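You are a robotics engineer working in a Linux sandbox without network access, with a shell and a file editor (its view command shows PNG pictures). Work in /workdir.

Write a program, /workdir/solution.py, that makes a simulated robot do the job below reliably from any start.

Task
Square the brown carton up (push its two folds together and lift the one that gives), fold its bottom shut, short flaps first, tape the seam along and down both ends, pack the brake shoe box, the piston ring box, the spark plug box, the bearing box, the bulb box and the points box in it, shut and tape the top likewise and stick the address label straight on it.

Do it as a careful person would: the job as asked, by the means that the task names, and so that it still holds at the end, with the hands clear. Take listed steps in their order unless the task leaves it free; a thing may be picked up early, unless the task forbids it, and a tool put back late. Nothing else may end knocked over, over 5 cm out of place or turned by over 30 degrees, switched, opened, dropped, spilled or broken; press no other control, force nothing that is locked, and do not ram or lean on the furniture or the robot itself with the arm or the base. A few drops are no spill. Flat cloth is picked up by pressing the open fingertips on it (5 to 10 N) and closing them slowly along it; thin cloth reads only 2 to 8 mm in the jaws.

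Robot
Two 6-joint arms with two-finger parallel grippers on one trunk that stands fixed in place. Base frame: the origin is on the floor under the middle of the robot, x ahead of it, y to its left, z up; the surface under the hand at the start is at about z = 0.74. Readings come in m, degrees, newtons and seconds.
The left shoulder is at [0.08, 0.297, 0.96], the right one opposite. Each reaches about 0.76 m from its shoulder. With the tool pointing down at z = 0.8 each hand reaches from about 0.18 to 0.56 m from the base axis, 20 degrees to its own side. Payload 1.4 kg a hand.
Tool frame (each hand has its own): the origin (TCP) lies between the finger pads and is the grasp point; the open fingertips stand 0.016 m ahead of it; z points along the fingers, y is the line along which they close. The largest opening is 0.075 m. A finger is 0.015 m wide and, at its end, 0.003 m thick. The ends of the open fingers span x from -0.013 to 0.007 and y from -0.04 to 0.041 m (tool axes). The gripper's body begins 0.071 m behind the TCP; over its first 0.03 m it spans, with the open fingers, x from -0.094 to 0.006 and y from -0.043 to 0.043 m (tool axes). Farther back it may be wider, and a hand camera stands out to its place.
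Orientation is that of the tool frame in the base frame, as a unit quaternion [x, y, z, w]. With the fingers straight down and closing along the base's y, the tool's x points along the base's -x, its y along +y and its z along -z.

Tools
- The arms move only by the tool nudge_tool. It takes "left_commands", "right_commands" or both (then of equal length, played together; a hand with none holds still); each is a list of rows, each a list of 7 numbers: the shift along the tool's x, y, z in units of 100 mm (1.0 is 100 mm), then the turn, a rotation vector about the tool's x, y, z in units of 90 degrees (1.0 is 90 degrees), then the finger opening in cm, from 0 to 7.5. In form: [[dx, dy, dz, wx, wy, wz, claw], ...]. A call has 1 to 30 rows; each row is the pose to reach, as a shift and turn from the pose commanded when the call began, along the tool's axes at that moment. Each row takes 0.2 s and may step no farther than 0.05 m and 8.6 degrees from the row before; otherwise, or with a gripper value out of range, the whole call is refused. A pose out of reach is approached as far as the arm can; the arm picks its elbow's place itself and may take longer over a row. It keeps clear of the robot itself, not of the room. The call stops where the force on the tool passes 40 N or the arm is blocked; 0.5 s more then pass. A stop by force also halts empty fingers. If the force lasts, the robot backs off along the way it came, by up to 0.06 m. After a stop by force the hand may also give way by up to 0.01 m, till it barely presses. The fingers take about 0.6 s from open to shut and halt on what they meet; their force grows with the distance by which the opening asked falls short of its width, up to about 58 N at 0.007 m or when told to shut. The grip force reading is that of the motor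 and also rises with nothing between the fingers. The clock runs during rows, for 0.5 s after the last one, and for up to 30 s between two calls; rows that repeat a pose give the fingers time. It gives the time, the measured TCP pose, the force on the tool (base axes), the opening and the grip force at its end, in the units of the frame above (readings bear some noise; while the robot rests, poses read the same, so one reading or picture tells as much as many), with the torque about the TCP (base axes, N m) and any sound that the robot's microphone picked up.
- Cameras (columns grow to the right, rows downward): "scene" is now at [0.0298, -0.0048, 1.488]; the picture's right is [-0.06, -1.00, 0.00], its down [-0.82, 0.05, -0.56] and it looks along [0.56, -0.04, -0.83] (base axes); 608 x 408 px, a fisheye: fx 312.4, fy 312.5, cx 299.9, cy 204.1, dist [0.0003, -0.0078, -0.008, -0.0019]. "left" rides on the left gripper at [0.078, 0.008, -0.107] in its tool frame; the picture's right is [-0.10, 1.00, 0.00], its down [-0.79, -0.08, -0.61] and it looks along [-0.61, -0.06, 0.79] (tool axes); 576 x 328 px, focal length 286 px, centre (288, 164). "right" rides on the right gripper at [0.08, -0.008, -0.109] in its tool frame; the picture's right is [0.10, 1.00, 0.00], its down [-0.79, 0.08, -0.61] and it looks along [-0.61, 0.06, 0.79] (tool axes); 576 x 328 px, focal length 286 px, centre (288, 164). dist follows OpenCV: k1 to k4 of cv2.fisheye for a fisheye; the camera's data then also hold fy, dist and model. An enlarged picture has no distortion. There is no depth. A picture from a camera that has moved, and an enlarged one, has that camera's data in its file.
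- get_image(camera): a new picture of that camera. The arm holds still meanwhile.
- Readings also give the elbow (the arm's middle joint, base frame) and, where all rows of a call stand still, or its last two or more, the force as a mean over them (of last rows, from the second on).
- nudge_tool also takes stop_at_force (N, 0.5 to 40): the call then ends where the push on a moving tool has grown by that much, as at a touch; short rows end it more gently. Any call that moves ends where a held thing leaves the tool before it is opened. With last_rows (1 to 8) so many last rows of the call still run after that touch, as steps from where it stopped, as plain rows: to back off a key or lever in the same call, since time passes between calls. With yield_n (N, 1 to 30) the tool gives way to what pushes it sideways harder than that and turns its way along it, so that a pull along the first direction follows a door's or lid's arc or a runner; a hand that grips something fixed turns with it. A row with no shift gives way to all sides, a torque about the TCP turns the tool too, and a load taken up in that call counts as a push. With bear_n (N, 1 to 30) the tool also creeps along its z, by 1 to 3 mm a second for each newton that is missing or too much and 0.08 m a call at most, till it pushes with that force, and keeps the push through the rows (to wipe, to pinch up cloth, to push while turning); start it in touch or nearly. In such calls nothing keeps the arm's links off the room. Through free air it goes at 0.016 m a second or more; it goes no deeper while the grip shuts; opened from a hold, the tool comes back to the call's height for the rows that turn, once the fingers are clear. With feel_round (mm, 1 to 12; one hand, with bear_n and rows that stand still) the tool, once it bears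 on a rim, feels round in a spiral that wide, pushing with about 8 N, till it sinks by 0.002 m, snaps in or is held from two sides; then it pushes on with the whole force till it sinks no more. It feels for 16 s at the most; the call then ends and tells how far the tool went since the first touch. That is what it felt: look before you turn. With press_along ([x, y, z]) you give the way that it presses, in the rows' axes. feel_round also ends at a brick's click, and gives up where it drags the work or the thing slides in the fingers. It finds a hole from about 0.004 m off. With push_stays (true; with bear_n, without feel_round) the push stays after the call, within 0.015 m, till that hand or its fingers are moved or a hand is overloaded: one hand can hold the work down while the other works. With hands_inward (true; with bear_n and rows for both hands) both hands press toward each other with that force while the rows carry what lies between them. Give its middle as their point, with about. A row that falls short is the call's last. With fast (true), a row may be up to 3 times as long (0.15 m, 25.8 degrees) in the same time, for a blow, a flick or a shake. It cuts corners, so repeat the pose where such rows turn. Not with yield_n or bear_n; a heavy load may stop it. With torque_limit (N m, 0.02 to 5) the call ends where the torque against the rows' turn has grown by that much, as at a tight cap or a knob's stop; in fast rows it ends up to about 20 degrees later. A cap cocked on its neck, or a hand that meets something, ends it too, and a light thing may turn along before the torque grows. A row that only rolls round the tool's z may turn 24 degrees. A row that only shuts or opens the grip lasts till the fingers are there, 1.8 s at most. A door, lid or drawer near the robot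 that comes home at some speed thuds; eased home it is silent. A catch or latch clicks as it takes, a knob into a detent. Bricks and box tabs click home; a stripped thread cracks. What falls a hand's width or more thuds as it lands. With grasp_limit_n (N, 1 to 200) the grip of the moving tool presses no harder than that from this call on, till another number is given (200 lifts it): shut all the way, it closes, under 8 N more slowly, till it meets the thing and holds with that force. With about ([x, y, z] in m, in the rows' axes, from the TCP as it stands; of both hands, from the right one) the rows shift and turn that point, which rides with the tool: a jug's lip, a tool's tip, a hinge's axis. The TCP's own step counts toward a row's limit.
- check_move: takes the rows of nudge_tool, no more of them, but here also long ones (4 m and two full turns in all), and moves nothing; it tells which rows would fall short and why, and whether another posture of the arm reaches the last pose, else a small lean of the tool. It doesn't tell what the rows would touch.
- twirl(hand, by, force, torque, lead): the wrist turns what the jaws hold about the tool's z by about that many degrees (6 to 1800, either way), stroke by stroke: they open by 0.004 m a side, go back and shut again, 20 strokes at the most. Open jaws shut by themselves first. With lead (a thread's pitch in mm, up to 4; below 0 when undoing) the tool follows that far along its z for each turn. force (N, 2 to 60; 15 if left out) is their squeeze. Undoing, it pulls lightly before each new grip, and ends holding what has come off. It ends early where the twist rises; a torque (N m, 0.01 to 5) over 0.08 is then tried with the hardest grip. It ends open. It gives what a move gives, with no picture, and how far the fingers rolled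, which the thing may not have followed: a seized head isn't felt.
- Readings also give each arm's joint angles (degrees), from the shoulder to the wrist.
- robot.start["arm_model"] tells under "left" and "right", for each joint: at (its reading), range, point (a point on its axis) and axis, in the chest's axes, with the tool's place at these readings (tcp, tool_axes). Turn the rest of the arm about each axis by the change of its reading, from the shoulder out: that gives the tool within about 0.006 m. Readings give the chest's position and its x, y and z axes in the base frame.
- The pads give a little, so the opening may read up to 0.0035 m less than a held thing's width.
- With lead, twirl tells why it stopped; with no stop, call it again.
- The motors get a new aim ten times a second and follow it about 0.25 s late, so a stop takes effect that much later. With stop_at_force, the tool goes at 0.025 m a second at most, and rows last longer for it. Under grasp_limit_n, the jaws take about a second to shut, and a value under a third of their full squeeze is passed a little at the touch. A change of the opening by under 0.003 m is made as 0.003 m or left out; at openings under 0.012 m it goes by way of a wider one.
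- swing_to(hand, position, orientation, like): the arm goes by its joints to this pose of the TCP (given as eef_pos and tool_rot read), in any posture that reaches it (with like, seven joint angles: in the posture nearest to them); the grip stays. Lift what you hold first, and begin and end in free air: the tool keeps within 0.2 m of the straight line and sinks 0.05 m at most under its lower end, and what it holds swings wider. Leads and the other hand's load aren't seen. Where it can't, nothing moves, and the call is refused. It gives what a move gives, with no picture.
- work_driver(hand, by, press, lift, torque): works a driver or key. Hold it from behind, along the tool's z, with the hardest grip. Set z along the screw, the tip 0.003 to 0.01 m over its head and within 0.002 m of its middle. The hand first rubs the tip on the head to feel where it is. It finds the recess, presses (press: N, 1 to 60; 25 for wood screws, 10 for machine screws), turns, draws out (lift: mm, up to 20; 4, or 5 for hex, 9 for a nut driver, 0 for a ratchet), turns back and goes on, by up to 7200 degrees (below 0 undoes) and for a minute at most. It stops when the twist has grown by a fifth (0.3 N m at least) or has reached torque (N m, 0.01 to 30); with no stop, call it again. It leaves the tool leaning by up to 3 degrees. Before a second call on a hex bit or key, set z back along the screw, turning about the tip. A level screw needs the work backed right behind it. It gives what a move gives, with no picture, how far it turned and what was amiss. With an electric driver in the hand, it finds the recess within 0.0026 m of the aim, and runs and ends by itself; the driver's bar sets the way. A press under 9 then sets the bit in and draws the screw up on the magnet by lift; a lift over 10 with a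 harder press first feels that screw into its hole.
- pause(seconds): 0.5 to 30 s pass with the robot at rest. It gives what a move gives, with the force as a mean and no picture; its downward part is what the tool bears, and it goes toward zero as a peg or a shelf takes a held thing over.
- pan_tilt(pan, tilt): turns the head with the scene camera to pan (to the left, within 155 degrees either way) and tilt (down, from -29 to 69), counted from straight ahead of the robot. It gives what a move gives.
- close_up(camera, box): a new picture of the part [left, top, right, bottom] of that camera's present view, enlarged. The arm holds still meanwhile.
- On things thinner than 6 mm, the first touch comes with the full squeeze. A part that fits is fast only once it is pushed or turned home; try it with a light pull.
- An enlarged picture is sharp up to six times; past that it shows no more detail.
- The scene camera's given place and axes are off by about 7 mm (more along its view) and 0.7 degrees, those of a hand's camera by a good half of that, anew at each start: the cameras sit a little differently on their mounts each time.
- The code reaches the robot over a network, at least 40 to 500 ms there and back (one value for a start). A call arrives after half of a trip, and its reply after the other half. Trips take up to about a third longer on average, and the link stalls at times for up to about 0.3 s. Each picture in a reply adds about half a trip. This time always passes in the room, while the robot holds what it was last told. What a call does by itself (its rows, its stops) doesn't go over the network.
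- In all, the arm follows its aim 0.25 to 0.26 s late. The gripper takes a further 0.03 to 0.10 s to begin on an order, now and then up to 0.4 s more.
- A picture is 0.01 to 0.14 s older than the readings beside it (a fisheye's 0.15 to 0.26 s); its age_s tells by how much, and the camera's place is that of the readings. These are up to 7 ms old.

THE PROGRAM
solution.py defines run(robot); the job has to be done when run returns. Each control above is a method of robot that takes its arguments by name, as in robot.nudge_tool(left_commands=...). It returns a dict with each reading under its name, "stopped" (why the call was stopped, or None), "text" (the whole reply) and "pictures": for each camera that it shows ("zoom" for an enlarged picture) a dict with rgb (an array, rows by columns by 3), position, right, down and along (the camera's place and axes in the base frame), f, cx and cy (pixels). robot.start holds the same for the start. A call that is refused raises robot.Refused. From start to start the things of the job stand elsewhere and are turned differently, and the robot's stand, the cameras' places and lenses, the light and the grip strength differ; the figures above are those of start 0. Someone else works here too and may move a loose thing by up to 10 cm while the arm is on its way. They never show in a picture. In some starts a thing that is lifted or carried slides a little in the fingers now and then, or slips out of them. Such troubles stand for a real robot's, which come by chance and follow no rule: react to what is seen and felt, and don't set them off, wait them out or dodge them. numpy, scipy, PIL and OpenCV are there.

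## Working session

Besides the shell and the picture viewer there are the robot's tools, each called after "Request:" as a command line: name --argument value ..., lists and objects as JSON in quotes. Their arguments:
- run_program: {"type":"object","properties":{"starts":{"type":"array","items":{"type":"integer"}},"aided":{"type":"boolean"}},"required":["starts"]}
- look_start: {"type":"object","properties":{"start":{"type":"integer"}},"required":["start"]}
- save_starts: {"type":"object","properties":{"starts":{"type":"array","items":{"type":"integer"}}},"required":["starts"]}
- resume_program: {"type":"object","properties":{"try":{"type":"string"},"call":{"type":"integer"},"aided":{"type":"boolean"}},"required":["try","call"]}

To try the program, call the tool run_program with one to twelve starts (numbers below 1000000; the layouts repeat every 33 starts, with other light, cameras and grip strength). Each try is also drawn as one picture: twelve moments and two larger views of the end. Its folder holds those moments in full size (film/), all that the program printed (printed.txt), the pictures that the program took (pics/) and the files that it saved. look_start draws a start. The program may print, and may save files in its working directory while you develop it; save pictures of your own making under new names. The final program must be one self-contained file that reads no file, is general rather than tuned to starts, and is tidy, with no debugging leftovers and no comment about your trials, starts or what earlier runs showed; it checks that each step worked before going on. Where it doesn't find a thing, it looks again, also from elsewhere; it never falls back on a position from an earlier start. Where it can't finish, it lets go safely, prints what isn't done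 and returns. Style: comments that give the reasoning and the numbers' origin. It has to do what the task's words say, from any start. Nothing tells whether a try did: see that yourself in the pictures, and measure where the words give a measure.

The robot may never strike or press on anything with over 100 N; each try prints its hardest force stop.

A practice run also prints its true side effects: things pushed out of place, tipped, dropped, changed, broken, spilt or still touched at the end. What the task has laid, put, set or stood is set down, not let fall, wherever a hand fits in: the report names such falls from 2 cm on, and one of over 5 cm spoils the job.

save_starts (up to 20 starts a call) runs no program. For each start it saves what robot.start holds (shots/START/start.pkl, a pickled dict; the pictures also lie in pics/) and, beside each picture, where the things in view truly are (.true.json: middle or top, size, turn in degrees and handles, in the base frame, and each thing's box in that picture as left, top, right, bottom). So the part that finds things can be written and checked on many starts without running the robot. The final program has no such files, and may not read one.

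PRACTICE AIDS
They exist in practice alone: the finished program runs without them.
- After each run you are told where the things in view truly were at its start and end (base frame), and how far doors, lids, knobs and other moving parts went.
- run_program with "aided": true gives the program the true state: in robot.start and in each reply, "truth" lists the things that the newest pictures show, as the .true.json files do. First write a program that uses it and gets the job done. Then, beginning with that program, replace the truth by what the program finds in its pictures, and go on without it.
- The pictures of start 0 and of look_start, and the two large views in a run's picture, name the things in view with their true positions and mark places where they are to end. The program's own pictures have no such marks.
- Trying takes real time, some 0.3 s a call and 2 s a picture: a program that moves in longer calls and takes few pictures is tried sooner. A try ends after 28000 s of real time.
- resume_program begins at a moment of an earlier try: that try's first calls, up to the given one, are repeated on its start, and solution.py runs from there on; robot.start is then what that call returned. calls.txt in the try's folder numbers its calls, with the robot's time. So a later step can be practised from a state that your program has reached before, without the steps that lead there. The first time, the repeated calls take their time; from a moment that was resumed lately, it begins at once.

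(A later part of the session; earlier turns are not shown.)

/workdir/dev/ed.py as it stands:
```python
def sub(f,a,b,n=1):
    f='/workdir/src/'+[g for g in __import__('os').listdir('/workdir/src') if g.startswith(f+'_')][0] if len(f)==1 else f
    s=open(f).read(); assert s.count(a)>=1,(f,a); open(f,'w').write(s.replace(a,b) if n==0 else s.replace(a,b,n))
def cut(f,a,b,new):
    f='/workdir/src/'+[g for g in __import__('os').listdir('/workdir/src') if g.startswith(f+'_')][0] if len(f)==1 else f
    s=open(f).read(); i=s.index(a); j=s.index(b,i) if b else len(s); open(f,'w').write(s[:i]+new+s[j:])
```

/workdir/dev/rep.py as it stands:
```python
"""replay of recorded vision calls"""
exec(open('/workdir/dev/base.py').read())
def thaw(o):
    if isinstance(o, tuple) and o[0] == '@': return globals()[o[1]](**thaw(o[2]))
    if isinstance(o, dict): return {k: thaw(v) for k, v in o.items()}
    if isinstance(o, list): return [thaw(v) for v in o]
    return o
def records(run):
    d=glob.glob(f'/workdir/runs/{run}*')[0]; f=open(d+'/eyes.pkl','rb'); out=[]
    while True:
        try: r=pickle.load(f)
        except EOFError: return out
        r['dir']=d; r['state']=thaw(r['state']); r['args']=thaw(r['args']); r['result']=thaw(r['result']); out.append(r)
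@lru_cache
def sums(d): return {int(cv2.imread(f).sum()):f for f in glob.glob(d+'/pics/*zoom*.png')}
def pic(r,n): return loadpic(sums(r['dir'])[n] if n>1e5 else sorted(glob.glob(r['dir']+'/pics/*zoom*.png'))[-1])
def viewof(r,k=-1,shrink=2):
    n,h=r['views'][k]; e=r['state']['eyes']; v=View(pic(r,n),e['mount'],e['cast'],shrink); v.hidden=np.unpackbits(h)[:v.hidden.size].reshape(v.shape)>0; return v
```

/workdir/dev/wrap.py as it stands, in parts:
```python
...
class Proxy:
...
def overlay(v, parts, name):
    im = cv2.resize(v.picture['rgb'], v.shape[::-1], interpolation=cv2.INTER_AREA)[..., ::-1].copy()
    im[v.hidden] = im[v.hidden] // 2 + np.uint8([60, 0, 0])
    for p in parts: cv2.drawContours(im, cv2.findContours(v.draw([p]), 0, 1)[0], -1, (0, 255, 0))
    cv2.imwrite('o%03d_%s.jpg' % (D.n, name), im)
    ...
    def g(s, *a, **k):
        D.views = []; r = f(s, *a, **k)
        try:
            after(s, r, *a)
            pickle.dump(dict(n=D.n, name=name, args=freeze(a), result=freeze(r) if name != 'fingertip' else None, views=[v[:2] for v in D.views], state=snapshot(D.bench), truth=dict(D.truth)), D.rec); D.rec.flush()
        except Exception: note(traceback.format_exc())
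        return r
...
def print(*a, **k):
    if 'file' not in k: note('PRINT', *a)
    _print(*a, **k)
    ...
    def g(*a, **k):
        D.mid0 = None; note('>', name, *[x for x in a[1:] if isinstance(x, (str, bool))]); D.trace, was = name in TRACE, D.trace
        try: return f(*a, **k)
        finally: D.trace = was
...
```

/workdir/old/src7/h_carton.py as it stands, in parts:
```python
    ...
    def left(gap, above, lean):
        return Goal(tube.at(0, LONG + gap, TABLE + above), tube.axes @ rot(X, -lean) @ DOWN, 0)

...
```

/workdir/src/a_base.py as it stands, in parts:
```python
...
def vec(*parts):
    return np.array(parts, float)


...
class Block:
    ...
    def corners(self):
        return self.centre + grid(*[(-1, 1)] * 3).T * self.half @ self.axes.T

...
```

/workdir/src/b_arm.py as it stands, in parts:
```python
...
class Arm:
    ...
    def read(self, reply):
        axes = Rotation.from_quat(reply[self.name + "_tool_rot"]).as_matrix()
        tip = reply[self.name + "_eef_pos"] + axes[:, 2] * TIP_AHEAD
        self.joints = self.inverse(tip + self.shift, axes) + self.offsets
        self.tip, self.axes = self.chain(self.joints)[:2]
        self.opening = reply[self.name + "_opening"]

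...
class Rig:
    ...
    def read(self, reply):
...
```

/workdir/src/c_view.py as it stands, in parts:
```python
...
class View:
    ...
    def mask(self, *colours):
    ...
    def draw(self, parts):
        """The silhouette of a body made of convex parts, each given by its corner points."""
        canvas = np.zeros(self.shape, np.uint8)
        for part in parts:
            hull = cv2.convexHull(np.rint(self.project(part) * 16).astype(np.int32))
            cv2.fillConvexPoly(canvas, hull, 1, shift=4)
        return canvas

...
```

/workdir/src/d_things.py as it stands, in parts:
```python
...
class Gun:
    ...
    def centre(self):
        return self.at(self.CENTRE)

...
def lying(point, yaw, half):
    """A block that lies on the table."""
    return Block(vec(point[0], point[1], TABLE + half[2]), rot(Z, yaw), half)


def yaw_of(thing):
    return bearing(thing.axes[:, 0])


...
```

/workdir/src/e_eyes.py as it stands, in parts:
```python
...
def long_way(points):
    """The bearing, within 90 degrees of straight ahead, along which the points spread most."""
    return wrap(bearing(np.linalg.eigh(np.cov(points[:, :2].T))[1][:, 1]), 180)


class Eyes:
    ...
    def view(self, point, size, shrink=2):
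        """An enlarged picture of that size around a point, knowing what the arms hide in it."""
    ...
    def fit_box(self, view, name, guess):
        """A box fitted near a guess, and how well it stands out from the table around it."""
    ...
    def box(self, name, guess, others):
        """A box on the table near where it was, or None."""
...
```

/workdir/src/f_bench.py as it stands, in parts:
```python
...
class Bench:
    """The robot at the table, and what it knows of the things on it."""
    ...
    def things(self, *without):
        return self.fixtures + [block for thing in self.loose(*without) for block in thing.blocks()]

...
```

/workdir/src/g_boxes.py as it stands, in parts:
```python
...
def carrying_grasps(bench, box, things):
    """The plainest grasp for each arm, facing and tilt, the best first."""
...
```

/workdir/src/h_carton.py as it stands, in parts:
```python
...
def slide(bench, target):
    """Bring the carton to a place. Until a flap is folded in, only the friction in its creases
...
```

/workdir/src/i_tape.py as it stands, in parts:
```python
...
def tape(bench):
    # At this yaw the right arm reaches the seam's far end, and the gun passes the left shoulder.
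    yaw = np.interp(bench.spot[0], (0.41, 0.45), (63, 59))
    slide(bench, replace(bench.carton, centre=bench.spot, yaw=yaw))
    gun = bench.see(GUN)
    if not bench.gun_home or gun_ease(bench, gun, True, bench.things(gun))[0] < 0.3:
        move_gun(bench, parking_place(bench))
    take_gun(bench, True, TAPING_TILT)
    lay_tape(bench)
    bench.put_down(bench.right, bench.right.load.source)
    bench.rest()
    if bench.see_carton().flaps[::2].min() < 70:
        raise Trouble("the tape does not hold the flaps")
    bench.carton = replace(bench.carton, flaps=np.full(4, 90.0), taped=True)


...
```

```bash
cd /workdir; cat dev/tp.py | cut -c1-200; C=150 dev/m 112_start52 296 367 | grep -v "heard: rip" | sed -E 's/l \[[^]]*\] e\[[^]]*\]( r[0-9]+)?( o[0-9.]+)?( F[0-9]+)? //' | awk 'NR<12 || NR>44'; grep "heard: rip" runs/112_start52/log.txt | awk '{printf "%s ",$1}'
```

```text
"""tp.py RUN [k ...]: roller track (along, above, across in mm) in each lay_tape"""
import sys,re,glob,numpy as np
d=sorted(glob.glob('/workdir/runs/'+sys.argv[1]+'*'))[0]; ks=[int(x) for x in sys.argv[2:]]
k=-1;on=False;out=[]
for l in open(d+'/log.txt'):
    if '=====' in l: step=int(l.split()[3])
    if '> lay_tape' in l: k+=1;on=True;c=None;out.append([]);top=0.74+.101+(.076 if step==6 else .002);snd='';go=0
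    elif on and ('PRINT' in l or '=====' in l): on=False
    if not on: continue
    m=re.search(r'carton Carton \[([^\]]*)\]',l)
    if m and c is None:
        v=[float(x) for x in m[1].split()];c=np.array([v[0],v[1],top]);a=np.radians(v[2]);R=np.array([[np.cos(a),-np.sin(a),0],[np.sin(a),np.cos(a),0],[0,0,1]]); out[-1].append('n%s step%d y%.0f sk%.0
    if 'held gun' in l: out[-1].append('held'+re.sub(r'array|\'|[a-z(),.]| +(?= )','',l.split('held gun')[1].strip()))
    if 'heard' in l: snd=''.join(w[0].upper() for w in l.split('heard:')[1].replace(',',' ').split())
    m=re.search(r'ROLLER (\S+) m(\S+) .* f \[([^\]]*)\]',l)
    if m and go and out[-1][-1]!='L':
        f=np.array([float(x) for x in m[3].replace(',',' ').split()])@R
        out[-1][-1]+='(%s m%s f%.0f,%.0f)'%(m[1],m[2],f[1],f[2])
    m=re.search(r' ([lr]) \[([^\]]*)\] e\[([^\]]*)\] r(\d+)( F\d+)?',l)
    if m and c is not None:
        p=(np.array([float(x) for x in m[2].split()])-c)@R*1e3; e=np.array([float(x) for x in m[3].split()])@R
        if m[1]=='l': go=1; out[-1].append('L') if out[-1][-1]!='L' else 0
        elif go: out[-1].append('%.0f,%.0f%s%s'%(p[1],p[2],('x%.0f'%p[0]) if abs(p[0])>4 else '',snd)); snd=''
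for i,o in enumerate(out):
    if not ks or i in ks: print(i,' '.join(o))
297 gun [.277 -.289 .769] y-83 err [-6. -9. 0.] 0
298 r [.256 -.239 .791] e[0 2 3] o59.7 
299 r [.255 -.241 .788] e[-1 1 0] o59.7 
300 r [.257 -.241 .748] e[1 1 0] o59.7 
301 r [.256 -.243 .748] e[-1 -1 0] o21.7 
302 r [.243 -.438 .841] e[-4 -6 -3] o22.0 
302 > lay_tape
303 carton Carton [.371 .026 61.75 -.938 47.5 72.5 55. 76.25] T[.375 .027 .866] y62 t90
305 held gun True [5. -0. -2.] [2. 3. 1.] 1 2
307 carton Carton [.37 .024 62.75 -1.5 47.5 56.25 55. 76.25] T[.375 .027 .866] y62 t90
308 
343 r [.354 .034 .929] e[-4 1 0] F8 o21.7 
344 r [.339 .04 .928] e[-5 -1 -1] F8 o21.7 
345 r [.319 .048 .927] e[-9 -1 -1] F8 o21.7 
346 r [.311 .053 .925] e[-3 -4 -2] F8 o21.7 
347 r [.298 .059 .924] e[-1 -6 -1] F8 o21.7 
348 r [.298 .061 .924] e[4 -6 0] r3 F6 o21.7 
349 r [.291 .068 .924] e[2 -2 0] r3 F6 o21.7 
350 r [.286 .073 .924] e[1 1 1] r3 F6 o21.7 
351 r [.282 .076 .925] e[1 1 1] r3 F6 o21.7 
352 r [.276 .079 .924] e[-1 2 0] F6 o21.7 
353 r [.272 .081 .924] e[0 2 0] F6 o21.7 
354 r [.252 .088 .905] e[-16 7 -19] r3 F6 o22.0 
355 ! right hand out of reach, approached as far as the arm can: row 4 (row 4: the arm would meet the robot's body; short by .008 m and 2.0 degrees)
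355 r [.244 .101 0.9] e[0 0 0] o21.7 
355 PRINT a pose was out of reach; trying again
356 r [.253 .104 .915] e[9 3 15] r3 o21.7 
357 
358 
359 
360 ! right hand out of reach, approached as far as the arm can: row 1 (row 1: the arm would meet the robot's body; short by .007 m and 0.0 degrees)
360 r [.25 .108 .915] e[0 0 0] o21.7 
361 ! right hand out of reach, approached as far as the arm can: row 1 (row 1: the arm would meet the robot's body; short by .033 m and 4.0 degrees)
361 r [.25 .108 .915] e[0 0 0] o21.7 
362 ! right hand out of reach, approached as far as the arm can: row 1 (row 1: the arm would meet the robot's body; short by .032 m and 4.0 degrees)
362 r [.25 .108 .915] e[0 0 0] o21.7 
363 ! right hand out of reach, approached as far as the arm can: row 1 (row 1: the arm would meet the robot's body; short by .033 m and 4.0 degrees)
363 r [.25 .108 .915] e[0 0 0] o21.7 
364 ! right hand out of reach, approached as far as the arm can: row 1 (row 1: the arm would meet the robot's body; short by .032 m and 4.0 degrees)
364 r [.25 .108 .915] e[0 0 0] o21.7 
365 ! right hand out of reach, approached as far as the arm can: row 1 (row 1: the arm would meet the robot's body; short by .032 m and 4.0 degrees)
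365 r [.25 .108 .915] e[0 0 0] o21.7 
367 ! heard: snap
323 325 327 333 335 336 337 338 343 344 345 346 349 351 436 438 440 445 448 449 450 451 456 457 459 462 464 471 472 474 528 530 532 537 543 544 545 546 551 553 554 556 559 567 568 570 
```

```bash
cd /workdir; sed -n 1,243p src/g_boxes.py
```

```text
# ------------------------------------------------------------------------------------------ boxes

@dataclass
class Berth:
    """A box's place in the carton and how it is held for it.

    The hand fits into the carton only upright and in its near half, and its camera stops it 4 cm
    above the floor. So a box is taken by its near end with the fingers tilted forwards: with the
    hand upright again, its far end reaches down to the floor.
    """

    along: float  # where along the carton
    lean: float  # of the hand towards the nearer end wall, to keep its body off it
    floor: float  # the height of what it is put on, above the carton's floor
    tilt: float  # of the fingers when they take it
    height: float  # of the fingertips above its underside
    inset: float  # of the fingertips from its near end


# The low boxes go to the ends and the stack to the middle, which leaves the short flaps room to be
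# bent in past level.
BERTHS = {
    "spark plug box": Berth(-0.077, -18, 0, 20, 0.013, 0.022),
    "points box": Berth(0.075, 18, 0, 20, 0.011, 0.018),
    "brake shoe box": Berth(-0.032, 0, 0, 10, 0.019, 0.026),
    "bulb box": Berth(0.026, 0, 0, 10, 0.021, 0.02),
    "bearing box": Berth(0, 0, 0.038, 0, 0.009, 0.02),
    "piston ring box": Berth(0, 0, 0.06, 0, 0.007, 0.02),
}
BOX_GRIP = 20  # N: holds the heaviest box by its end, and dents none


@dataclass
class Grasp:
    """A way to take a box across its y, or with arrays for fields, many ways."""

    box: Block
    tilt: float  # of the fingers, towards the box's x
    inset: float
    height: float
    lean: float = 0.0  # the jaws may be out of level and askew; shutting, they bring the box round
    skew: float = 0.0

    @property
    def jaws(self):
        return min(WIDE, 2 * self.box.half[1] + 0.024)

    def pose(self):
        box, inset, height = self.box, np.array(self.inset)[..., None], np.array(self.height)[..., None]
        return (box.centre + (inset - box.half[0]) * box.axes[..., 0] + (height - box.half[2]) * Z,
                box.axes @ rot(Z, self.skew) @ rot(X, self.lean) @ rot(Y, -self.tilt) @ DOWN)

    def ease(self, bench, arm, things):
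        return bench.ease_from_above(arm, *self.pose(), things, self.jaws)

    def pick(self, index):
        return replace(self, **{key: value[index] for key, value in vars(self).items()
                                if isinstance(value, np.ndarray)})


def facings(box):
    """The box with its x along each way from which the jaws can span it."""
    turns = [Block(box.centre, box.axes @ rot(Z, 90 * k), box.half[[k % 2, 1 - k % 2, 2]])
             for k in range(4)]
    return [turn for turn in turns if 2 * turn.half[1] < WIDE - 0.015]


def packing_grasp(bench, name, box, things):
    """The left hand's grasp for putting a box in its berth, or None if it lies awkwardly."""
    berth, found = BERTHS[name], [(0.6, None)]
    tilts = np.arange(-5.0, min(berth.tilt + 21, 31), 5)
    for facing in facings(box):
        if facing.half[0] >= facing.half[1] and facing.axes[0, 0] > -0.3:
            grasps = Grasp(facing, tilts, berth.inset, berth.height)
            ease = grasps.ease(bench, bench.left, things)
            merit = np.minimum(ease, 1.1) - 0.01 * abs(tilts - berth.tilt) * (ease > 0.9)
            found.append((merit.max(), grasps.pick(merit.argmax())))
    return max(found, key=lambda f: f[0])[1]


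def carrying_grasps(bench, box, things):
    """The plainest grasp for each arm, facing and tilt, the best first."""
    found = []
    for arm, facing in product(bench.arms, facings(box)):
        half = facing.half
        # Tilted beyond 50 degrees for reach, the hand has to stay high, or its camera would touch.
        tilt, depth = np.c_[grid(range(-10, 51, 4), half[2:]),
                            grid(range(52, 59, 2), {half[2], 0.009, 0.0065})]
        k, inset, lean, skew = grid(range(len(tilt)), (0.009, 0.014, 0.022, min(half[0], 0.04)),
                                    (-16, -7, 0, 7, 16), (-20, -10, 0, 10, 20))
        tilt, depth = tilt[k.astype(int)], depth[k.astype(int)]
        grasps = Grasp(facing, tilt, inset, 0, lean, skew)
        rise = grasps.jaws / 2 * abs(sin(lean))
        grasps.height = np.maximum(0.005 + 0.007 * abs(sin(tilt)) + rise, 2 * half[2] - depth)
        # How far below the box's top, and beyond its near end, the worse placed finger is.
        depth = 2 * half[2] - grasps.height - rise
        overlap = inset - half[1] * abs(sin(skew) / cos(skew))
        ease = grasps.ease(bench, arm, things)
        usable = (ease > 0.3) & (depth > 0.006) & (overlap > 0.008)
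        merit = (np.minimum(ease, 1.2) - 0.006 * abs(tilt) - 0.02 * abs(lean) - 0.02 * abs(skew)
                 + np.minimum(overlap / half[0], 0.7) + np.minimum(depth / 0.01, 1)
                 - 0.2 * (half[0] < half[1]))
        for low in range(-10, 59, 12):
            if (group := np.flatnonzero(usable & (tilt >= low) & (tilt < low + 12))).size:
                best = group[merit[group].argmax()]
                found.append((merit[best], arm, grasps.pick(best)))
    return sorted(found, key=lambda f: -f[0])


def take_box(bench, arm, name, grasp):
    rig, box, goal = bench.rig, grasp.box, Goal(*grasp.pose(), grasp.jaws)
    bench.descend(arm, name, goal)
    if grasp.inset < 0.015:  # so little of it between the pads may not bear it: draw it nearer first
        rig.grip([arm], BOX_GRIP)
        goal, start, along = arm.aim, arm.tip, box.axes[:, 0]
        rig.move({arm: goal.moved(-0.017 * along)}, step=0.005, hold=1)
        box = replace(box, centre=box.centre + along * ((arm.tip - start) @ along))
        rig.release([arm], grasp.jaws)
        rig.move({arm: replace(goal, jaws=None)}, step=0.005, hold=1)
    axes = (rot(Y, -grasp.tilt) @ DOWN).T
    centre = axes @ ((box.centre - arm.tip) @ box.axes * (1, 0, 1))  # the jaws centre it
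    bench.lift(arm, Load(name, Block(centre, axes, box.half), box, 2 * box.half[1]), BOX_GRIP)


def free_places(bench, box, things, spacing):
    """A stack of places at which a box and the fingers beside it keep a spacing from all else."""
    edge, cell = bench.eyes.edge, 0.005
    xs, ys = np.arange(edge - 0.1, 0.85, cell), np.arange(-0.25, 0.8, cell)
    cells = grid(xs, ys, [TABLE + 0.004], [0]).T.reshape(len(xs), len(ys), 4)
    room = np.min([thing.gap(cells) for thing in things] + [cells[..., 0] - edge + spacing], 0)
    x, y, yaw = grid(np.arange(edge + 0.04, 0.68, 0.015), np.arange(-0.1, 0.64, 0.015),
                     range(-105, 106, 15))
    centres, axes = np.c_[x, y, x * 0 + TABLE + box.half[2]], rot(Z, yaw)
    footprint = grid(np.linspace(-1, 1, 7), np.linspace(-1, 1, 5), [0]) * (box.half + 0.014 * Y)[:, None]
    covered = (centres[..., None] + axes @ footprint)[:, :2] - vec(xs[0], ys[0])[:, None]
    free = room[tuple(np.rint(covered / cell).astype(int).swapaxes(0, 1))].min(1) > spacing
    return Block(centres[free], axes[free], box.half)


def awkwardness(bench, place, zone):
    """How bad a place, or each of a stack, is for a box that the left hand is to pack: in metres
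    from the best one, which is straight ahead of the left arm with the box pointing at it."""
    askew = bearing(place.axes[..., 0]) - bearing(place.centre - bench.left.base)
    askew = wrap(askew + 90 * (place.half[0] < place.half[1]), 90 if np.ptp(place.half[:2]) == 0 else 180)
    return (norm(place.centre[..., :2] - (0.42, 0.38)) + 0.001 * abs(askew)
            + 0.5 * intrudes(place, zone))


def intrudes(place, zone):
    points = grid(np.linspace(-1, 1, 5), (-1, 0, 1), [0]).T * place.half
    points = place.centre[..., None, :] + points @ np.swapaxes(place.axes, -1, -2)
    spheres = np.concatenate([points, 0 * points[..., :1]], -1)
    return np.any([part.gap(spheres).min(-1) < 0 for part in zone], 0)


def carry_box(bench, name, zone, spacing):
    """Carry a box out of the zone to where it can be taken for packing, or else part of the way.
    False if no arm can make it lie better than it does."""
    box = bench.items[name]
    things = bench.things(box)
    later = bench.things(box, bench.carton) + packing_place(bench).blocks()

    def cost(place):
        return awkwardness(bench, place, zone) + 0.3 * (not packing_grasp(bench, name, place, later))

    bar, plan = cost(box) - 0.04, None
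    grasps = carrying_grasps(bench, box, things)
    for merit, arm, grasp in grasps[:8]:
        handicap = 0.3 * (grasps[0][0] - merit)
        places = free_places(bench, grasp.box, things, spacing)
        rough = awkwardness(bench, places, zone) + handicap
        reached = slack(arm.inverse(*replace(grasp, box=places, lean=0, skew=0).pose())) > 8
        reached &= (norm(places.centre - box.centre) > 0.02) | (
            abs(wrap(bearing(places.axes[..., 0]) - yaw_of(grasp.box))) > 14)  # worth the while
        order = [k for k in np.argsort(rough) if reached[k] and rough[k] < bar][:900]
        places = Block(places.centre[order], places.axes[order], places.half)
        ease = replace(grasp, box=places, lean=0, skew=0).ease(bench, arm, things)
        for k in np.flatnonzero(ease > min(0.7, grasp.height / 0.02))[:40]:
            place = Block(places.centre[k], places.axes[k], places.half)
            if rough[order[k]] < bar and (full := cost(place) + handicap) < bar:
                bar, plan = full, (arm, grasp, place)
    if plan:
        arm, grasp, place = plan
        take_box(bench, arm, name, grasp)
        bench.put_down(arm, place)
        if place.half[0] < place.half[1]:
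            bench.items[name] = lying(place.centre, yaw_of(place) + 90, box.half)
    return bool(plan)


def turn_box(bench, name):
    """Push one end of a far box that lies crosswise, so that its other end swings towards the arm.
    Pushed at an end, a bar turns about the point 0.21 of its length past its middle."""
    box = bench.items[name]
    things, half = bench.things(box), box.half
    tilt, roll = grid(range(10, 71, 5), range(-90, 91, 30))
    found = [(0.5, None, None)]
    for arm in bench.arms:
        out = bearing(box.centre - arm.base)
        askew = wrap(out - yaw_of(box), 180)
        if abs(askew) < 30 or half[0] < 0.03 or norm((box.centre - arm.base)[:2]) < 0.48:
            continue
        sense, pivot = np.sign(askew), box.centre - 0.42 * half[0] * heading(out - askew)
        yaws = out - np.linspace(askew, 15 * sense, 6)
        stages = [lying(pivot + 0.42 * half[0] * heading(yaw), yaw, half) for yaw in yaws]
        tips = [stage.centre + stage.axes @ vec(half[0] - 0.01, -sense * (half[1] + gap), 0.013 - half[2])
                for stage, gap in zip(stages[:1] + stages + stages[-1:], (0.02, *[0.002] * 6, 0.015))]
        axes = tilted(out, tilt, roll)
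        ease = np.minimum(bench.ease_from_above(arm, tips[0], axes, things + [box], 0),
                          bench.ease_from_above(arm, tips[-2], axes, things, 0))
        merit = np.minimum(ease, 1.2) - 0.003 * tilt - 0.001 * abs(roll)
        if min(part.gap(stages[-1].points()).min() for part in bench.fixtures) > 0:
            found.append((merit.max(), arm, [Goal(tip, axes[merit.argmax()], 0) for tip in tips], stages))
    _, arm, path, *stages = max(found, key=lambda f: f[0])
    if arm:
        bench.descend(arm, name, path[0])
        bench.rig.move({arm: path[1:]}, step=0.006)
        bench.items[name] = stages[0][-1]
        bench.rig.move({arm: path[-1].moved(0.07 * Z)})
    return bool(arm)


def shift_box(bench, name, zone, depth=2):
    """Make one move towards a better place for a box; False if there is none. If the hands can't
    get at it, first move one of those that lie before it."""
    box = bench.see(name)
    if (any(carry_box(bench, name, zone, spacing) for spacing in (0.019, 0.01))
            or turn_box(bench, name)):
        bench.rest()
        return bool(bench.see(name))
    out = bearing(box.centre - bench.left.base)
    lane = lying(box.centre - 0.07 * heading(out), out, vec(0.15, 0.085, 0.05))
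    others = sorted((other for other in bench.boxes()
                     if depth and other != name and intrudes(bench.items[other], [lane])),
                    key=lambda other: norm(bench.items[other].centre - lane.centre))
    return any(shift_box(bench, other, zone + [lane], depth - 1) for other in others)


def packing_place(bench):
    """Where the carton stands for packing: near and a little to the left, for the left hand."""
    return Carton(vec(max(0.39, bench.eyes.edge + 0.075), max(0.08, bench.spot[1]), 0), 0, inverted=False)
```

```bash
cd /workdir; sed -n 263,316p src/g_boxes.py; grep "bulb" runs/112_start52/log.txt | cut -c1-130 | uniq -f2 | head -24
```

```text
def pack_box(bench, name, grasp):
    rig, arm, berth, carton = bench.rig, bench.left, BERTHS[name], bench.carton
    take_box(bench, arm, name, grasp)
    held = arm.load.thing
    axes = carton.axes @ rot(X, berth.lean) @ rot(Y, 3) @ DOWN
    # The box ends 10 mm from the near wall, and the hand's body as far from the far one.
    hangs = -(held.corners() @ axes[2]).min()
    height = max(TABLE + 2 * CARD + berth.floor + hangs, 0.785 + 0.0003 * abs(berth.lean))
    inside = Goal(carton.at(-0.038, berth.along, 0) * FLAT + height * Z, axes)
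    clear = carton.top + FLAP + 0.015 + hangs

    def at(z):
        return inside.moved(axes[:, 2] * (z - height) / axes[2, 2])

    bench.approach({arm: at(clear)})
    bench.check_hold(arm)
    for z in np.linspace(clear, height, 4)[1:]:
        rig.move({arm: at(z)}, step=0.012, turn=4, hold=1)
        arm.correct([X, Y] if z < height + 0.01 else np.eye(3))
    bench.let_go(arm, arm.load.width + 0.007)
    rig.move({arm: at(clear)}, step=0.015)
    bench.rest(arm)


def pack_next(bench):
    """Pack a box that lies handy, or else make one lie so. The stack comes last."""
    slide(bench, packing_place(bench))
    lowest = min(BERTHS[name].floor for name in bench.boxes())
    names = sorted((name for name in bench.boxes() if BERTHS[name].floor == lowest),
                   key=lambda name: norm(bench.items[name].centre - bench.left.base))

    def grasp(name):
        return packing_grasp(bench, name, bench.items[name], bench.things(bench.items[name]))

    name = next(filter(grasp, names), names[0])
    bench.see(name)
    if grasp(name):
        pack_box(bench, name, grasp(name))
    else:
        carton = bench.carton.blocks()[0]  # the carton hides what lies close behind it
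        zone = [Block(carton.centre + 0.08 * X, carton.axes, carton.half + (0.1, 0.03, 0))]
        if not any(shift_box(bench, name, zone) for name in names):
            raise Trouble(f"the {name} can't be got at")


def pack(bench):
    for _ in range(4 * len(BOXES)):
        if not bench.boxes():
            return
        bench.attempt(pack_next)
    raise Trouble("the boxes don't come to hand")


 11    6.0 bulb box [ 0.657 -0.242  0.759] y-9 err [ 401. -639.    0.] -13
 59  104.0 bulb box [0.613 0.144 0.759] y5 err [ 357. -253.    0.] 1
122  234.1 > shift_box bulb box
123  234.1 bulb box [0.613 0.144 0.759] y5 err [ 357. -253.    0.] 1
123  234.1 > carry_box bulb box
123  234.1 > take_box bulb box
125  242.3 bulb box [0.613 0.144 0.759] y5 err [ 357. -253.    0.] 1
137  272.4 PRINT the bulb box is not in the hand; trying again
143  284.7 > shift_box bulb box
144  284.7 bulb box [0.626 0.133 0.759] y5 err [ 370. -264.    0.] 1
144  284.7 > carry_box bulb box
144  284.7 > turn_box bulb box
717 1558.3 bulb box None
720 1558.3 bulb box [0.25  0.402 0.759] y94 err [-6.  5.  0.] -0
720 1558.3 > shift_box bulb box
721 1558.3 bulb box [0.25  0.402 0.759] y94 err [-6.  5.  0.] -0
721 1558.3 > carry_box bulb box
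721 1558.3 > turn_box bulb box
721 1558.3 PRINT the bulb box can't be got at; trying again
727 1571.0 bulb box [0.25  0.402 0.759] y94 err [-6.  5.  0.] -0
727 1571.0 > shift_box bulb box
728 1571.0 bulb box [0.25  0.402 0.759] y94 err [-6.  5.  0.] -0
728 1571.0 > carry_box bulb box
728 1571.0 > turn_box bulb box
```

```bash
cd /workdir; cat dev/ov.py | cut -c1-200; ls runs/112_start52 | grep "^o0[0-6]\|^o72[01]" | tr '\n' ' '; grep -n "def fit_box" -A75 src/e_eyes.py; grep -n "^BOXES" -A12 src/d_things.py
```

```text
"""ov.py run n1 n2..: overlays side by side"""
import cv2,numpy as np,glob,sys
d=glob.glob('/workdir/runs/%s*'%sys.argv[1])[0]; ims=[]
for n in sys.argv[2:]:
    f=glob.glob(d+'/o%03d_*'%int(n)) if n.isdigit() else glob.glob(d+'/'+n)
    im=cv2.imread(f[0]); ims.append(cv2.resize(im,(int(440*im.shape[1]/im.shape[0]),440)))
rows=[np.hstack(ims[i:i+3]) for i in range(0,len(ims),3)]; W=max(r.shape[1] for r in rows)
cv2.imwrite('/workdir/v/m.png',np.vstack([np.pad(r,((0,0),(0,W-r.shape[1]),(0,0))) for r in rows]))
o006_carton.jpg o007_label.jpg o016_gun.jpg o054_carton.jpg o055_label.jpg o064_gun.jpg 180:    def fit_box(self, view, name, guess):
181-        """A box fitted near a guess, and how well it stands out from the table around it."""
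182-        colour = BOXES[name][0]
183-        foreign = view.mask("wood", "card", *(c for c in BRIGHT_COLOURS if c != colour))
184-        if colour in ("orange", "yellow"):  # glare on their tops gives them the carton's colour
185-            foreign &= ~(view.mask("card") & (view.light > view.table_light() + 0.1))
186-        foreign = cv2.morphologyEx(foreign.astype(np.uint8), cv2.MORPH_OPEN,
187-                                   view.brush(guess.centre, 0.004))  # print is not table
188-        weights = (1.0 - 2 * foreign) * ~view.hidden
189-        p, _ = view.fit(weights, lambda p: [lying(p, p[2], guess.half).corners()],
190-                        np.r_[guess.centre[:2], yaw_of(guess)], (0.006, 0.006, 10), prior=1e-4)
191-        box = lying(p, p[2], guess.half)
192-        inside = (view.draw([box.corners()]) > 0) & ~view.hidden
193-        around = (view.draw([replace(box, half=box.half + 0.006).corners()]) > 0) & ~inside
194-        around &= ~view.hidden
195-        if not inside.any() or not around.any() or view.mask(colour)[inside].mean() < 0.12:
196-            return 0, box
197-        return weights[inside].mean() - weights[around].clip(0).mean(), box
198-
199-    def box_in(self, view, name):
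200-        """The best of the patches that have a box's colour, fitted."""
201-        colour, size = BOXES[name]
202-        found = [(0, None)]
203-        for patch in view.patches(view.mask(colour) & ~view.hidden, 0.0003, most=0.012):
204-            points = view.locate(patch, TABLE + 0.7 * size[2])
205-            middle = points.mean(0)
206-            if (-0.01 < middle[0] - self.edge < 0.55 and middle[1] < self.wall + STATION
207-                    and self.card.gap(np.r_[middle, 0]) > 0):
208-                found += [self.fit_box(view, name, lying(middle, long_way(points) + turn, size / 2))
209-                          for turn in (0, 45, 90)]
210-        return max(found, key=lambda f: f[0])
211-
212-    def beside(self, others, point, size):
213-        """A view in which the carton and the white parts of other things count as hidden."""
214-        view = self.view(point, size)
215-        for thing in (self.card, *others):
216-            colour = "card" if isinstance(thing, (Tube, Carton)) else "grey"
217-            view.hidden |= view.mask(colour) & (cv2.dilate(view.draw(thing.parts()), None) > 0)
218-        return view
219-
220-    def box(self, name, guess, others):
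221-        """A box on the table near where it was, or None."""
222-        quality, box = self.fit_box(self.beside(others, guess.centre, 0.22), name, guess)
223-        if quality < 0.75:
224-            quality, box = self.box_in(self.beside(others, guess.centre, 0.42), name)
225-            if quality > 0.6:
226-                quality, box = self.fit_box(self.beside(others, box.centre, 0.22), name, box)
227-        return box if quality > 0.6 else None
228-
229-    def boxes(self, names, others):
230-        """Those of the named boxes that lie anywhere on the table."""
231-        views = [self.beside(others, vec(0.5, y, TABLE), 0.6) for y in (0.38, 0.05)]
232-        found = {}
233-        for name in names:
234-            quality, box = max((self.box_in(view, name) for view in views), key=lambda f: f[0])
235-            if quality > 0.55 and (box := self.box(name, box, others)):
236-                found[name] = box
237-        return found
238-
239-    def gun(self, near):
240-        """The gun lying on the table. Its roll is the widest patch of red and orange."""
241-        view = self.view(near, 0.56)
242-        colour = view.mask("red", "orange")
243-        depth = cv2.distanceTransform(cv2.dilate(colour.astype(np.uint8), np.ones((3, 3))),
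244-                                      cv2.DIST_L2, 3)
245-        roll = view.locate(vec(*np.unravel_index(depth.argmax(), depth.shape)[::-1]), Gun.HEIGHT)
246-        weights = np.where(view.hidden, 0, 2.0 * colour - 1)
247-
248-        def posed(p):
249-            return Gun(vec(p[0], p[1], Gun.HEIGHT) - rot(Z, p[2]) @ Gun.ROLL, rot(Z, p[2]))
250-
251-        yaw = max(range(-180, 180, 5),
252-                  key=lambda a: (weights * view.draw(posed((*roll[:2], a)).parts())).sum())
253-        p, score = view.fit(weights, lambda p: posed(p).parts(), (*roll[:2], yaw), (0.005, 0.005, 3))
254-        area = view.draw(posed(p).parts())
255-        return posed(p) if score > max(0.8 * area[~view.hidden].sum(), 0.25 * area.sum()) else None
11:BOXES = {  # colour; length, width and height
12-    "brake shoe box": ("blue", vec(0.11, 0.052, 0.036)),
13-    "bulb box": ("grey", vec(0.07, 0.04, 0.038)),
14-    "spark plug box": ("yellow", vec(0.09, 0.026, 0.026)),
15-    "points box": ("orange", vec(0.055, 0.038, 0.024)),
16-    "bearing box": ("green", vec(0.054, 0.054, 0.022)),
17-    "piston ring box": ("red", vec(0.056, 0.056, 0.018)),
18-}
19-GUN, LABEL = "tape gun", "label"
20-LABEL_HALF, LABEL_HEIGHT = vec(0.057, 0.038, 0), 0.815  # its x points from the free end inwards
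21-
22-
23-@dataclass
```

```bash
cd /workdir/dev; cat > s_.py <<'E'
exec(open('rep.py').read())
R=records('112_start52')
ims=[]
for r in R:
    if r['name'] in('boxes','box') and (r['n'] in range(56,64) or 716<r['n']<722): print(r['n'],r['name'],r['args'][0] if isinstance(r['args'][0],(str,list)) else '',len(r['views']))
for n,name,k in ((63,'boxes',0),(59,'box',-1),(720,'boxes',0)):
    r=[r for r in R if r['n']==n and r['name']==name][0]; v=viewof(r,k)
    res=r['result']; parts=[b.corners() for b in (res.values() if isinstance(res,dict) else [res])]
    ims.append(overlay(v,parts,480))
cv2.imwrite('/workdir/v/m.png',np.hstack(ims))
E
timeout 300 python s_.py | tr '\n' ';'
```

```text
58 box brake shoe box 1;59 box bulb box 1;60 box spark plug box 1;61 box points box 1;62 box bearing box 1;63 box piston ring box 1;717 box bulb box 2;720 box bulb box 1;721 box bulb box 1;Traceback (most recent call last):
  File "/workdir/dev/s_.py", line 7, in <module>
    r=[r for r in R if r['n']==n and r['name']==name][0]; v=viewof(r,k)
      ~~~~~~~~~~~~~~~~~~~~~~~~~~~~~~~~~~~~~~~~~~~~~~~^^^
IndexError: list index out of range
```

View /workdir/v/m.png

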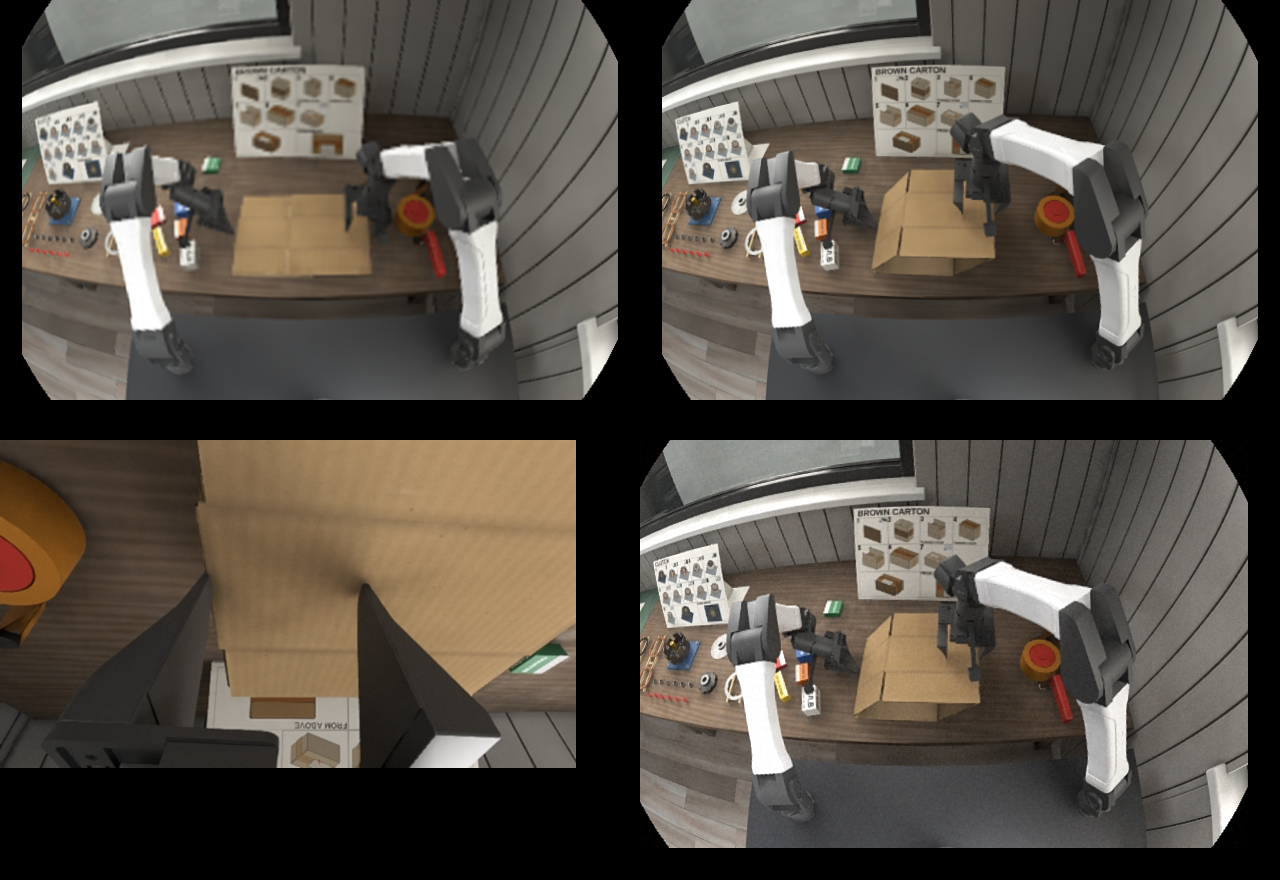

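```bash
cd /workdir/dev; rm -f ../v/m.png; cat > s_.py <<'E'
exec(open('rep.py').read())
R=records('112_start52')
ims=[]
for n,name,k in ((59,'box',-1),(720,'box',0)):
    r=[r for r in R if r['n']==n and r['name']==name][0]; v=viewof(r,k)
    ims.append(overlay(v,[r['result'].corners()],360)); print(r['state']['eyes']['cast'],r['state']['eyes']['card'].centre,r['state']['eyes']['card'].half)
f=sorted(glob.glob(r['dir']+'/pics/*zoom*.png'))
print([x[-12:] for x in f[:8]])
ims.append(cv2.resize(cv2.imread(f[4]),(360,360)))
cv2.imwrite('/workdir/v/m.png',np.hstack(ims))
E
timeout 300 python s_.py | tr '\n' ';'; sed -n 1,75p ../src/c_view.py
```

```text
[-0.034 -0.046] [ 0.696 -0.042  0.91 ] [0.1  0.21 0.17];[-0.034 -0.046] [ 0.696 -0.042  0.91 ] [0.1  0.21 0.17];['005_zoom.png', '006_zoom.png', '007_zoom.png', '008_zoom.png', '009_zoom.png', '010_zoom.png', '011_zoom.png', '013_zoom.png'];# --------------------------------------------------------------------------------------- pictures

# Colours are told apart by log(R/G) and log(G/B), which shade and exposure leave alone. These are
# the ranges (low, high) of the two, measured with the carton's colour balanced to CARD_COLOUR.
CARD_COLOUR, WOOD_COLOUR = vec(0.2, 0.36), vec(0.16, 0.2)
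COLOURS = {
    "card": ((0.12, 0.28), (0.28, 0.46)),
    "wood": ((0.1, 0.27), (0.1, 0.28)),
    "grey": ((-0.12, 0.1), (-0.11, 0.17)),
    "blue": ((-3, -0.03), (-3, -0.14)),
    "green": ((-3, -0.14), (0.04, 3)),
    "red": ((0.36, 4), (-0.3, 0.25)),
    "orange": ((0.28, 1.2), (0.27, 4)),
    "yellow": ((-0.1, 0.28), (0.48, 4)),
}


class View:
    """An enlarged picture (a pinhole view), with the camera's mounting error taken out."""

    def __init__(self, picture, mount, cast, shrink=2):
        rgb = cv2.resize(picture["rgb"], None, fx=1 / shrink, fy=1 / shrink,
                         interpolation=cv2.INTER_AREA)
        logs = np.log(cv2.GaussianBlur(rgb.astype(np.float32), (0, 0), 0.7) + 4)
        self.chroma = logs[..., :2] - logs[..., 1:] - cast
        self.light = logs.mean(-1)
        self.glare = rgb[..., 0] > 243  # the red is cut off there, and with it log(R/G)
        self.shape = self.light.shape
        self.focal = picture["f"] / shrink
        self.middle = vec(picture["cx"], picture["cy"]) / shrink - 0.5
        self.hidden = np.zeros(self.shape, bool)
        self.picture = picture
        self.remount(mount)

    def remount(self, mount):
        """mount: the camera's shift (3 numbers) and turn (3 more) from where it is said to be."""
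        given = np.column_stack([self.picture[axis] for axis in ("right", "down", "along")])
        self.position = self.picture["position"] + given @ mount[:3]
        self.axes = given @ turned(mount[3:])

    def project(self, points):
        d = (points - self.position) @ self.axes
        return self.middle + self.focal * d[..., :2] / np.maximum(d[..., 2:], 0.05)

    def locate(self, pixels, height):
        """The points at that height which these pixels show."""
        flat = (pixels - self.middle) / self.focal
        rays = flat @ self.axes[:, :2].T + self.axes[:, 2]
        return self.position + rays * (height - self.position[2]) / rays[..., 2:]

    def scale(self, points):
        """Pixels per metre at these points."""
        return self.focal / np.maximum((points - self.position) @ self.axes[:, 2], 0.05)

    def brush(self, point, size):
        return np.ones((round(size * self.scale(point)) | 1,) * 2, np.uint8)

    def mask(self, *colours):
        found = np.zeros(self.shape, bool)
        for colour in colours:
            low, high = np.transpose(COLOURS[colour])
            found |= ((self.chroma > low) & (self.chroma < high)).all(-1)
            if colour == "card":
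                found |= self.glare & (self.chroma[..., 1] > 0.2) & (self.chroma[..., 1] < high[1])
        return found

    def likeness_to_card(self):
        """From -1 to 1. Shade can shift the table's colour halfway to the carton's, so the line
        between the two is drawn softly, and where the fewest pixels lie."""
        brown, yellowness = self.mask("wood", "card"), self.chroma[..., 1]
        levels = np.arange(0.24, 0.335, 0.01)
        counts = (abs(yellowness[brown][:, None] - levels) < 0.02).sum(0) + 1
        level = levels[np.argmin(counts * (1 + 10 * abs(levels - 0.28)))]
        likeness = np.where(brown, np.clip((yellowness - level) / 0.05, -1, 1), -1)
        return np.where(self.glare & self.mask("card"), 1, likeness)
```

View /workdir/v/m.png

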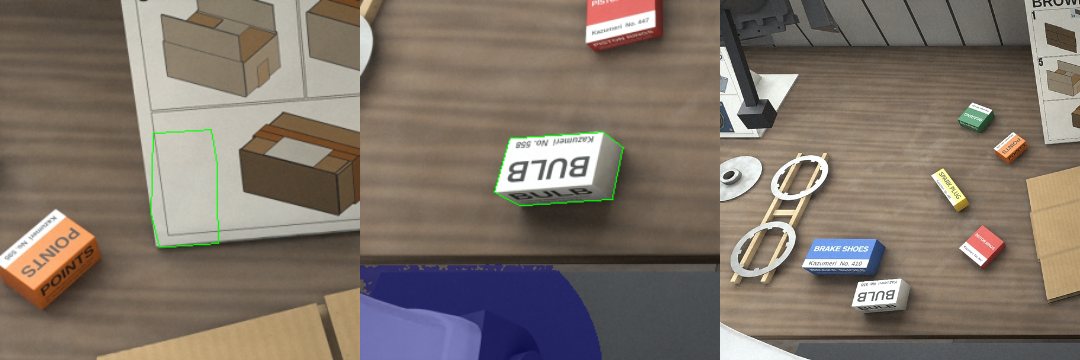

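```bash
cd /workdir/dev; cat > e_.py <<'E'
exec(open('/workdir/dev/ed.py').read())
sub('e','''    def fit_box(self, view, name, guess):
        """A box fitted near a guess, and how well it stands out from the table around it."""
''','''    def fit_box(self, view, name, guess, in_sight=0.15):
        """A box fitted near a guess, and how well it stands out from the table around it; that
        counts only if such a share of it is in sight."""
''')
sub('e','''        inside = (view.draw([box.corners()]) > 0) & ~view.hidden
        around = (view.draw([replace(box, half=box.half + 0.006).corners()]) > 0) & ~inside
        around &= ~view.hidden
        if not inside.any() or not around.any() or view.mask(colour)[inside].mean() < 0.12:
            return 0, box
''','''        outline = view.draw([box.corners()]) > 0
        around = view.draw([replace(box, half=box.half + 0.006).corners()]) > 0
        inside, around = outline & ~view.hidden, around & ~outline & ~view.hidden
        if (inside.sum() <= in_sight * outline.sum() or not around.any()
                or view.mask(colour)[inside].mean() < 0.12):
            return 0, box
''')
sub('e','''                found += [self.fit_box(view, name, lying(middle, long_way(points) + turn, size / 2))
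                          for turn in (0, 45, 90)]
''','''                guesses = [lying(middle, long_way(points) + turn, size / 2) for turn in (0, 45, 90)]
                found += [self.fit_box(view, name, guess, in_sight=0.55) for guess in guesses]
''')
sub('i','''    # At this yaw the right arm reaches the seam's far end, and the gun passes the left shoulder.
    yaw = np.interp(bench.spot[0], (0.41, 0.45), (63, 59))
    slide(bench, replace(bench.carton, centre=bench.spot, yaw=yaw))
''','''    # So placed, the seam's far end is in reach, and at its near end the hand passes the trunk.
    slide(bench, replace(bench.carton, centre=np.maximum(bench.spot, 0.41 * X),
                         yaw=np.interp(bench.spot[0], (0.41, 0.45), (63, 59))))
''')
E
python e_.py; cat >> rep.py <<'E'
def bench_of(r):
    class Rb:
        class Refused(Exception): pass
        start=dict(text='',**{h+k:v for h,y in(('left',.25),('right',-.25)) for k,v in (('_eef_pos',vec(.3,y,.95)),('_tool_rot',[0,1,0,0]),('_opening',.075))})
    b=Bench(Rb); st=r['state']
    for k,o in dict(bench=b,eyes=b.eyes,left=b.left,right=b.right).items(): vars(o).update(st[k])
    return b
E
cat > s_.py <<'E'
exec(open('rep.py').read())
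r=[r for r in records('112_start52') if r['n']==721][0]; b=bench_of(r); n='bulb box'; box=b.items[n]=r['result']
print(b.items.keys(), b.left.offsets,b.left.shift,[(f.centre[:2],f.half) for f in b.fixtures[2:]])
th=b.things(box); G=carrying_grasps(b,box,th); print([(round(m,2),a.name,g.tilt,g.lean,g.skew,round(yaw_of(g.box))) for m,a,g in G])
th=b.fixtures[:2]; G=carrying_grasps(b,box,th); print([(round(m,2),a.name,g.tilt,g.lean,g.skew,round(yaw_of(g.box))) for m,a,g in G])
E
timeout 300 python s_.py; grep -n "def clutter" -A28 ../src/e_eyes.py
```

```text
dict_keys(['bulb box', 'bearing box', 'piston ring box', 'tape gun']) [ 0.012  0.028  0.306  2.086 -1.116  0.   ] [0.01  0.006 0.001] [(array([0.26 , 0.418]), array([0.034, 0.054, 0.025])), (array([0.42 , 0.658]), array([0.138, 0.062, 0.025])), (array([0.496, 0.742]), array([0.03 , 0.006, 0.025]))]
[]
[(np.float64(2.89), 'left', np.float64(-2.0), np.float64(0.0), np.float64(0.0), -86), (np.float64(2.89), 'left', np.float64(2.0), np.float64(0.0), np.float64(0.0), -86), (np.float64(2.87), 'left', np.float64(2.0), np.float64(0.0), np.float64(0.0), 94), (np.float64(2.84), 'left', np.float64(-10.0), np.float64(0.0), np.float64(0.0), 94), (np.float64(2.82), 'left', np.float64(14.0), np.float64(0.0), np.float64(0.0), 94), (np.float64(2.74), 'left', np.float64(26.0), np.float64(0.0), np.float64(0.0), 94), (np.float64(2.67), 'left', np.float64(38.0), np.float64(0.0), np.float64(0.0), 94), (np.float64(2.6), 'left', np.float64(50.0), np.float64(0.0), np.float64(0.0), 94), (np.float64(2.48), 'left', np.float64(14.0), np.float64(-7.0), np.float64(10.0), -86), (np.float64(2.05), 'left', np.float64(26.0), np.float64(-7.0), np.float64(20.0), -86), (np.float64(2.04), 'right', np.float64(58.0), np.float64(0.0), np.float64(0.0), 94), (np.float64(1.18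), 'left', np.float64(38.0), np.float64(-16.0), np.float64(20.0), -86)]
275:    def clutter(self, known):
276-        """Blocks round whatever else lies on the left part of the table."""
277-        view = self.view(vec(0.45, 0.45, TABLE), 0.8)
278-        own = cv2.dilate(view.draw([part for thing in known for part in thing.parts()]),
279-                         view.brush(vec(0.45, 0.45, TABLE), 0.025))
280-        xs, ys = np.arange(self.edge + 0.02, self.edge + 0.45, 0.004), np.arange(0.3, 0.75, 0.004)
281-        points = grid(xs, ys, [TABLE]).T.reshape(len(xs), len(ys), 3)
282-        other = view.sample(~(view.mask("wood") | view.hidden | (own > 0)), points).astype(np.uint8)
283-        other = cv2.dilate(cv2.erode(other, np.ones((2, 2))), np.ones((5, 5)))
284-        count, labels = cv2.connectedComponents(other)
285-        ends = [(points[labels == k].min(0), points[labels == k].max(0)) for k in range(1, count)
286-                if (labels == k).sum() > 60]
287-        return [lying((low + high) / 2, 0, (high - low) / 2 + 0.025 * Z) for low, high in ends]
288-
289-    def label(self, near, height, size=0.3):
290-        """The label lying level at a height: a patch of its size, brighter than the carton."""
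291-        view = self.view(vec(near[0], near[1], height), size)
292-        found = [(0, None)]
293-        for level in (0.5, 0.7, 0.9):  # log brightness above the table; the paper has 0.9 to 1.2
294-            white = view.mask("grey") & (view.light > view.table_light() + level)
295-            white = cv2.morphologyEx(white.astype(np.uint8), cv2.MORPH_CLOSE,
296-                                     view.brush(near, 0.008)) > 0  # wider than the print
297-            for patch in view.patches(white, 0.004, most=0.014):
298-                points = view.locate(patch, height)
299-
300-                def posed(p):
301-                    return Block(vec(p[0], p[1], height), rot(Z, p[2]), LABEL_HALF)
302-
303-                p, score = view.fit(2.0 * white - 1, lambda p: [posed(p).corners()],
```

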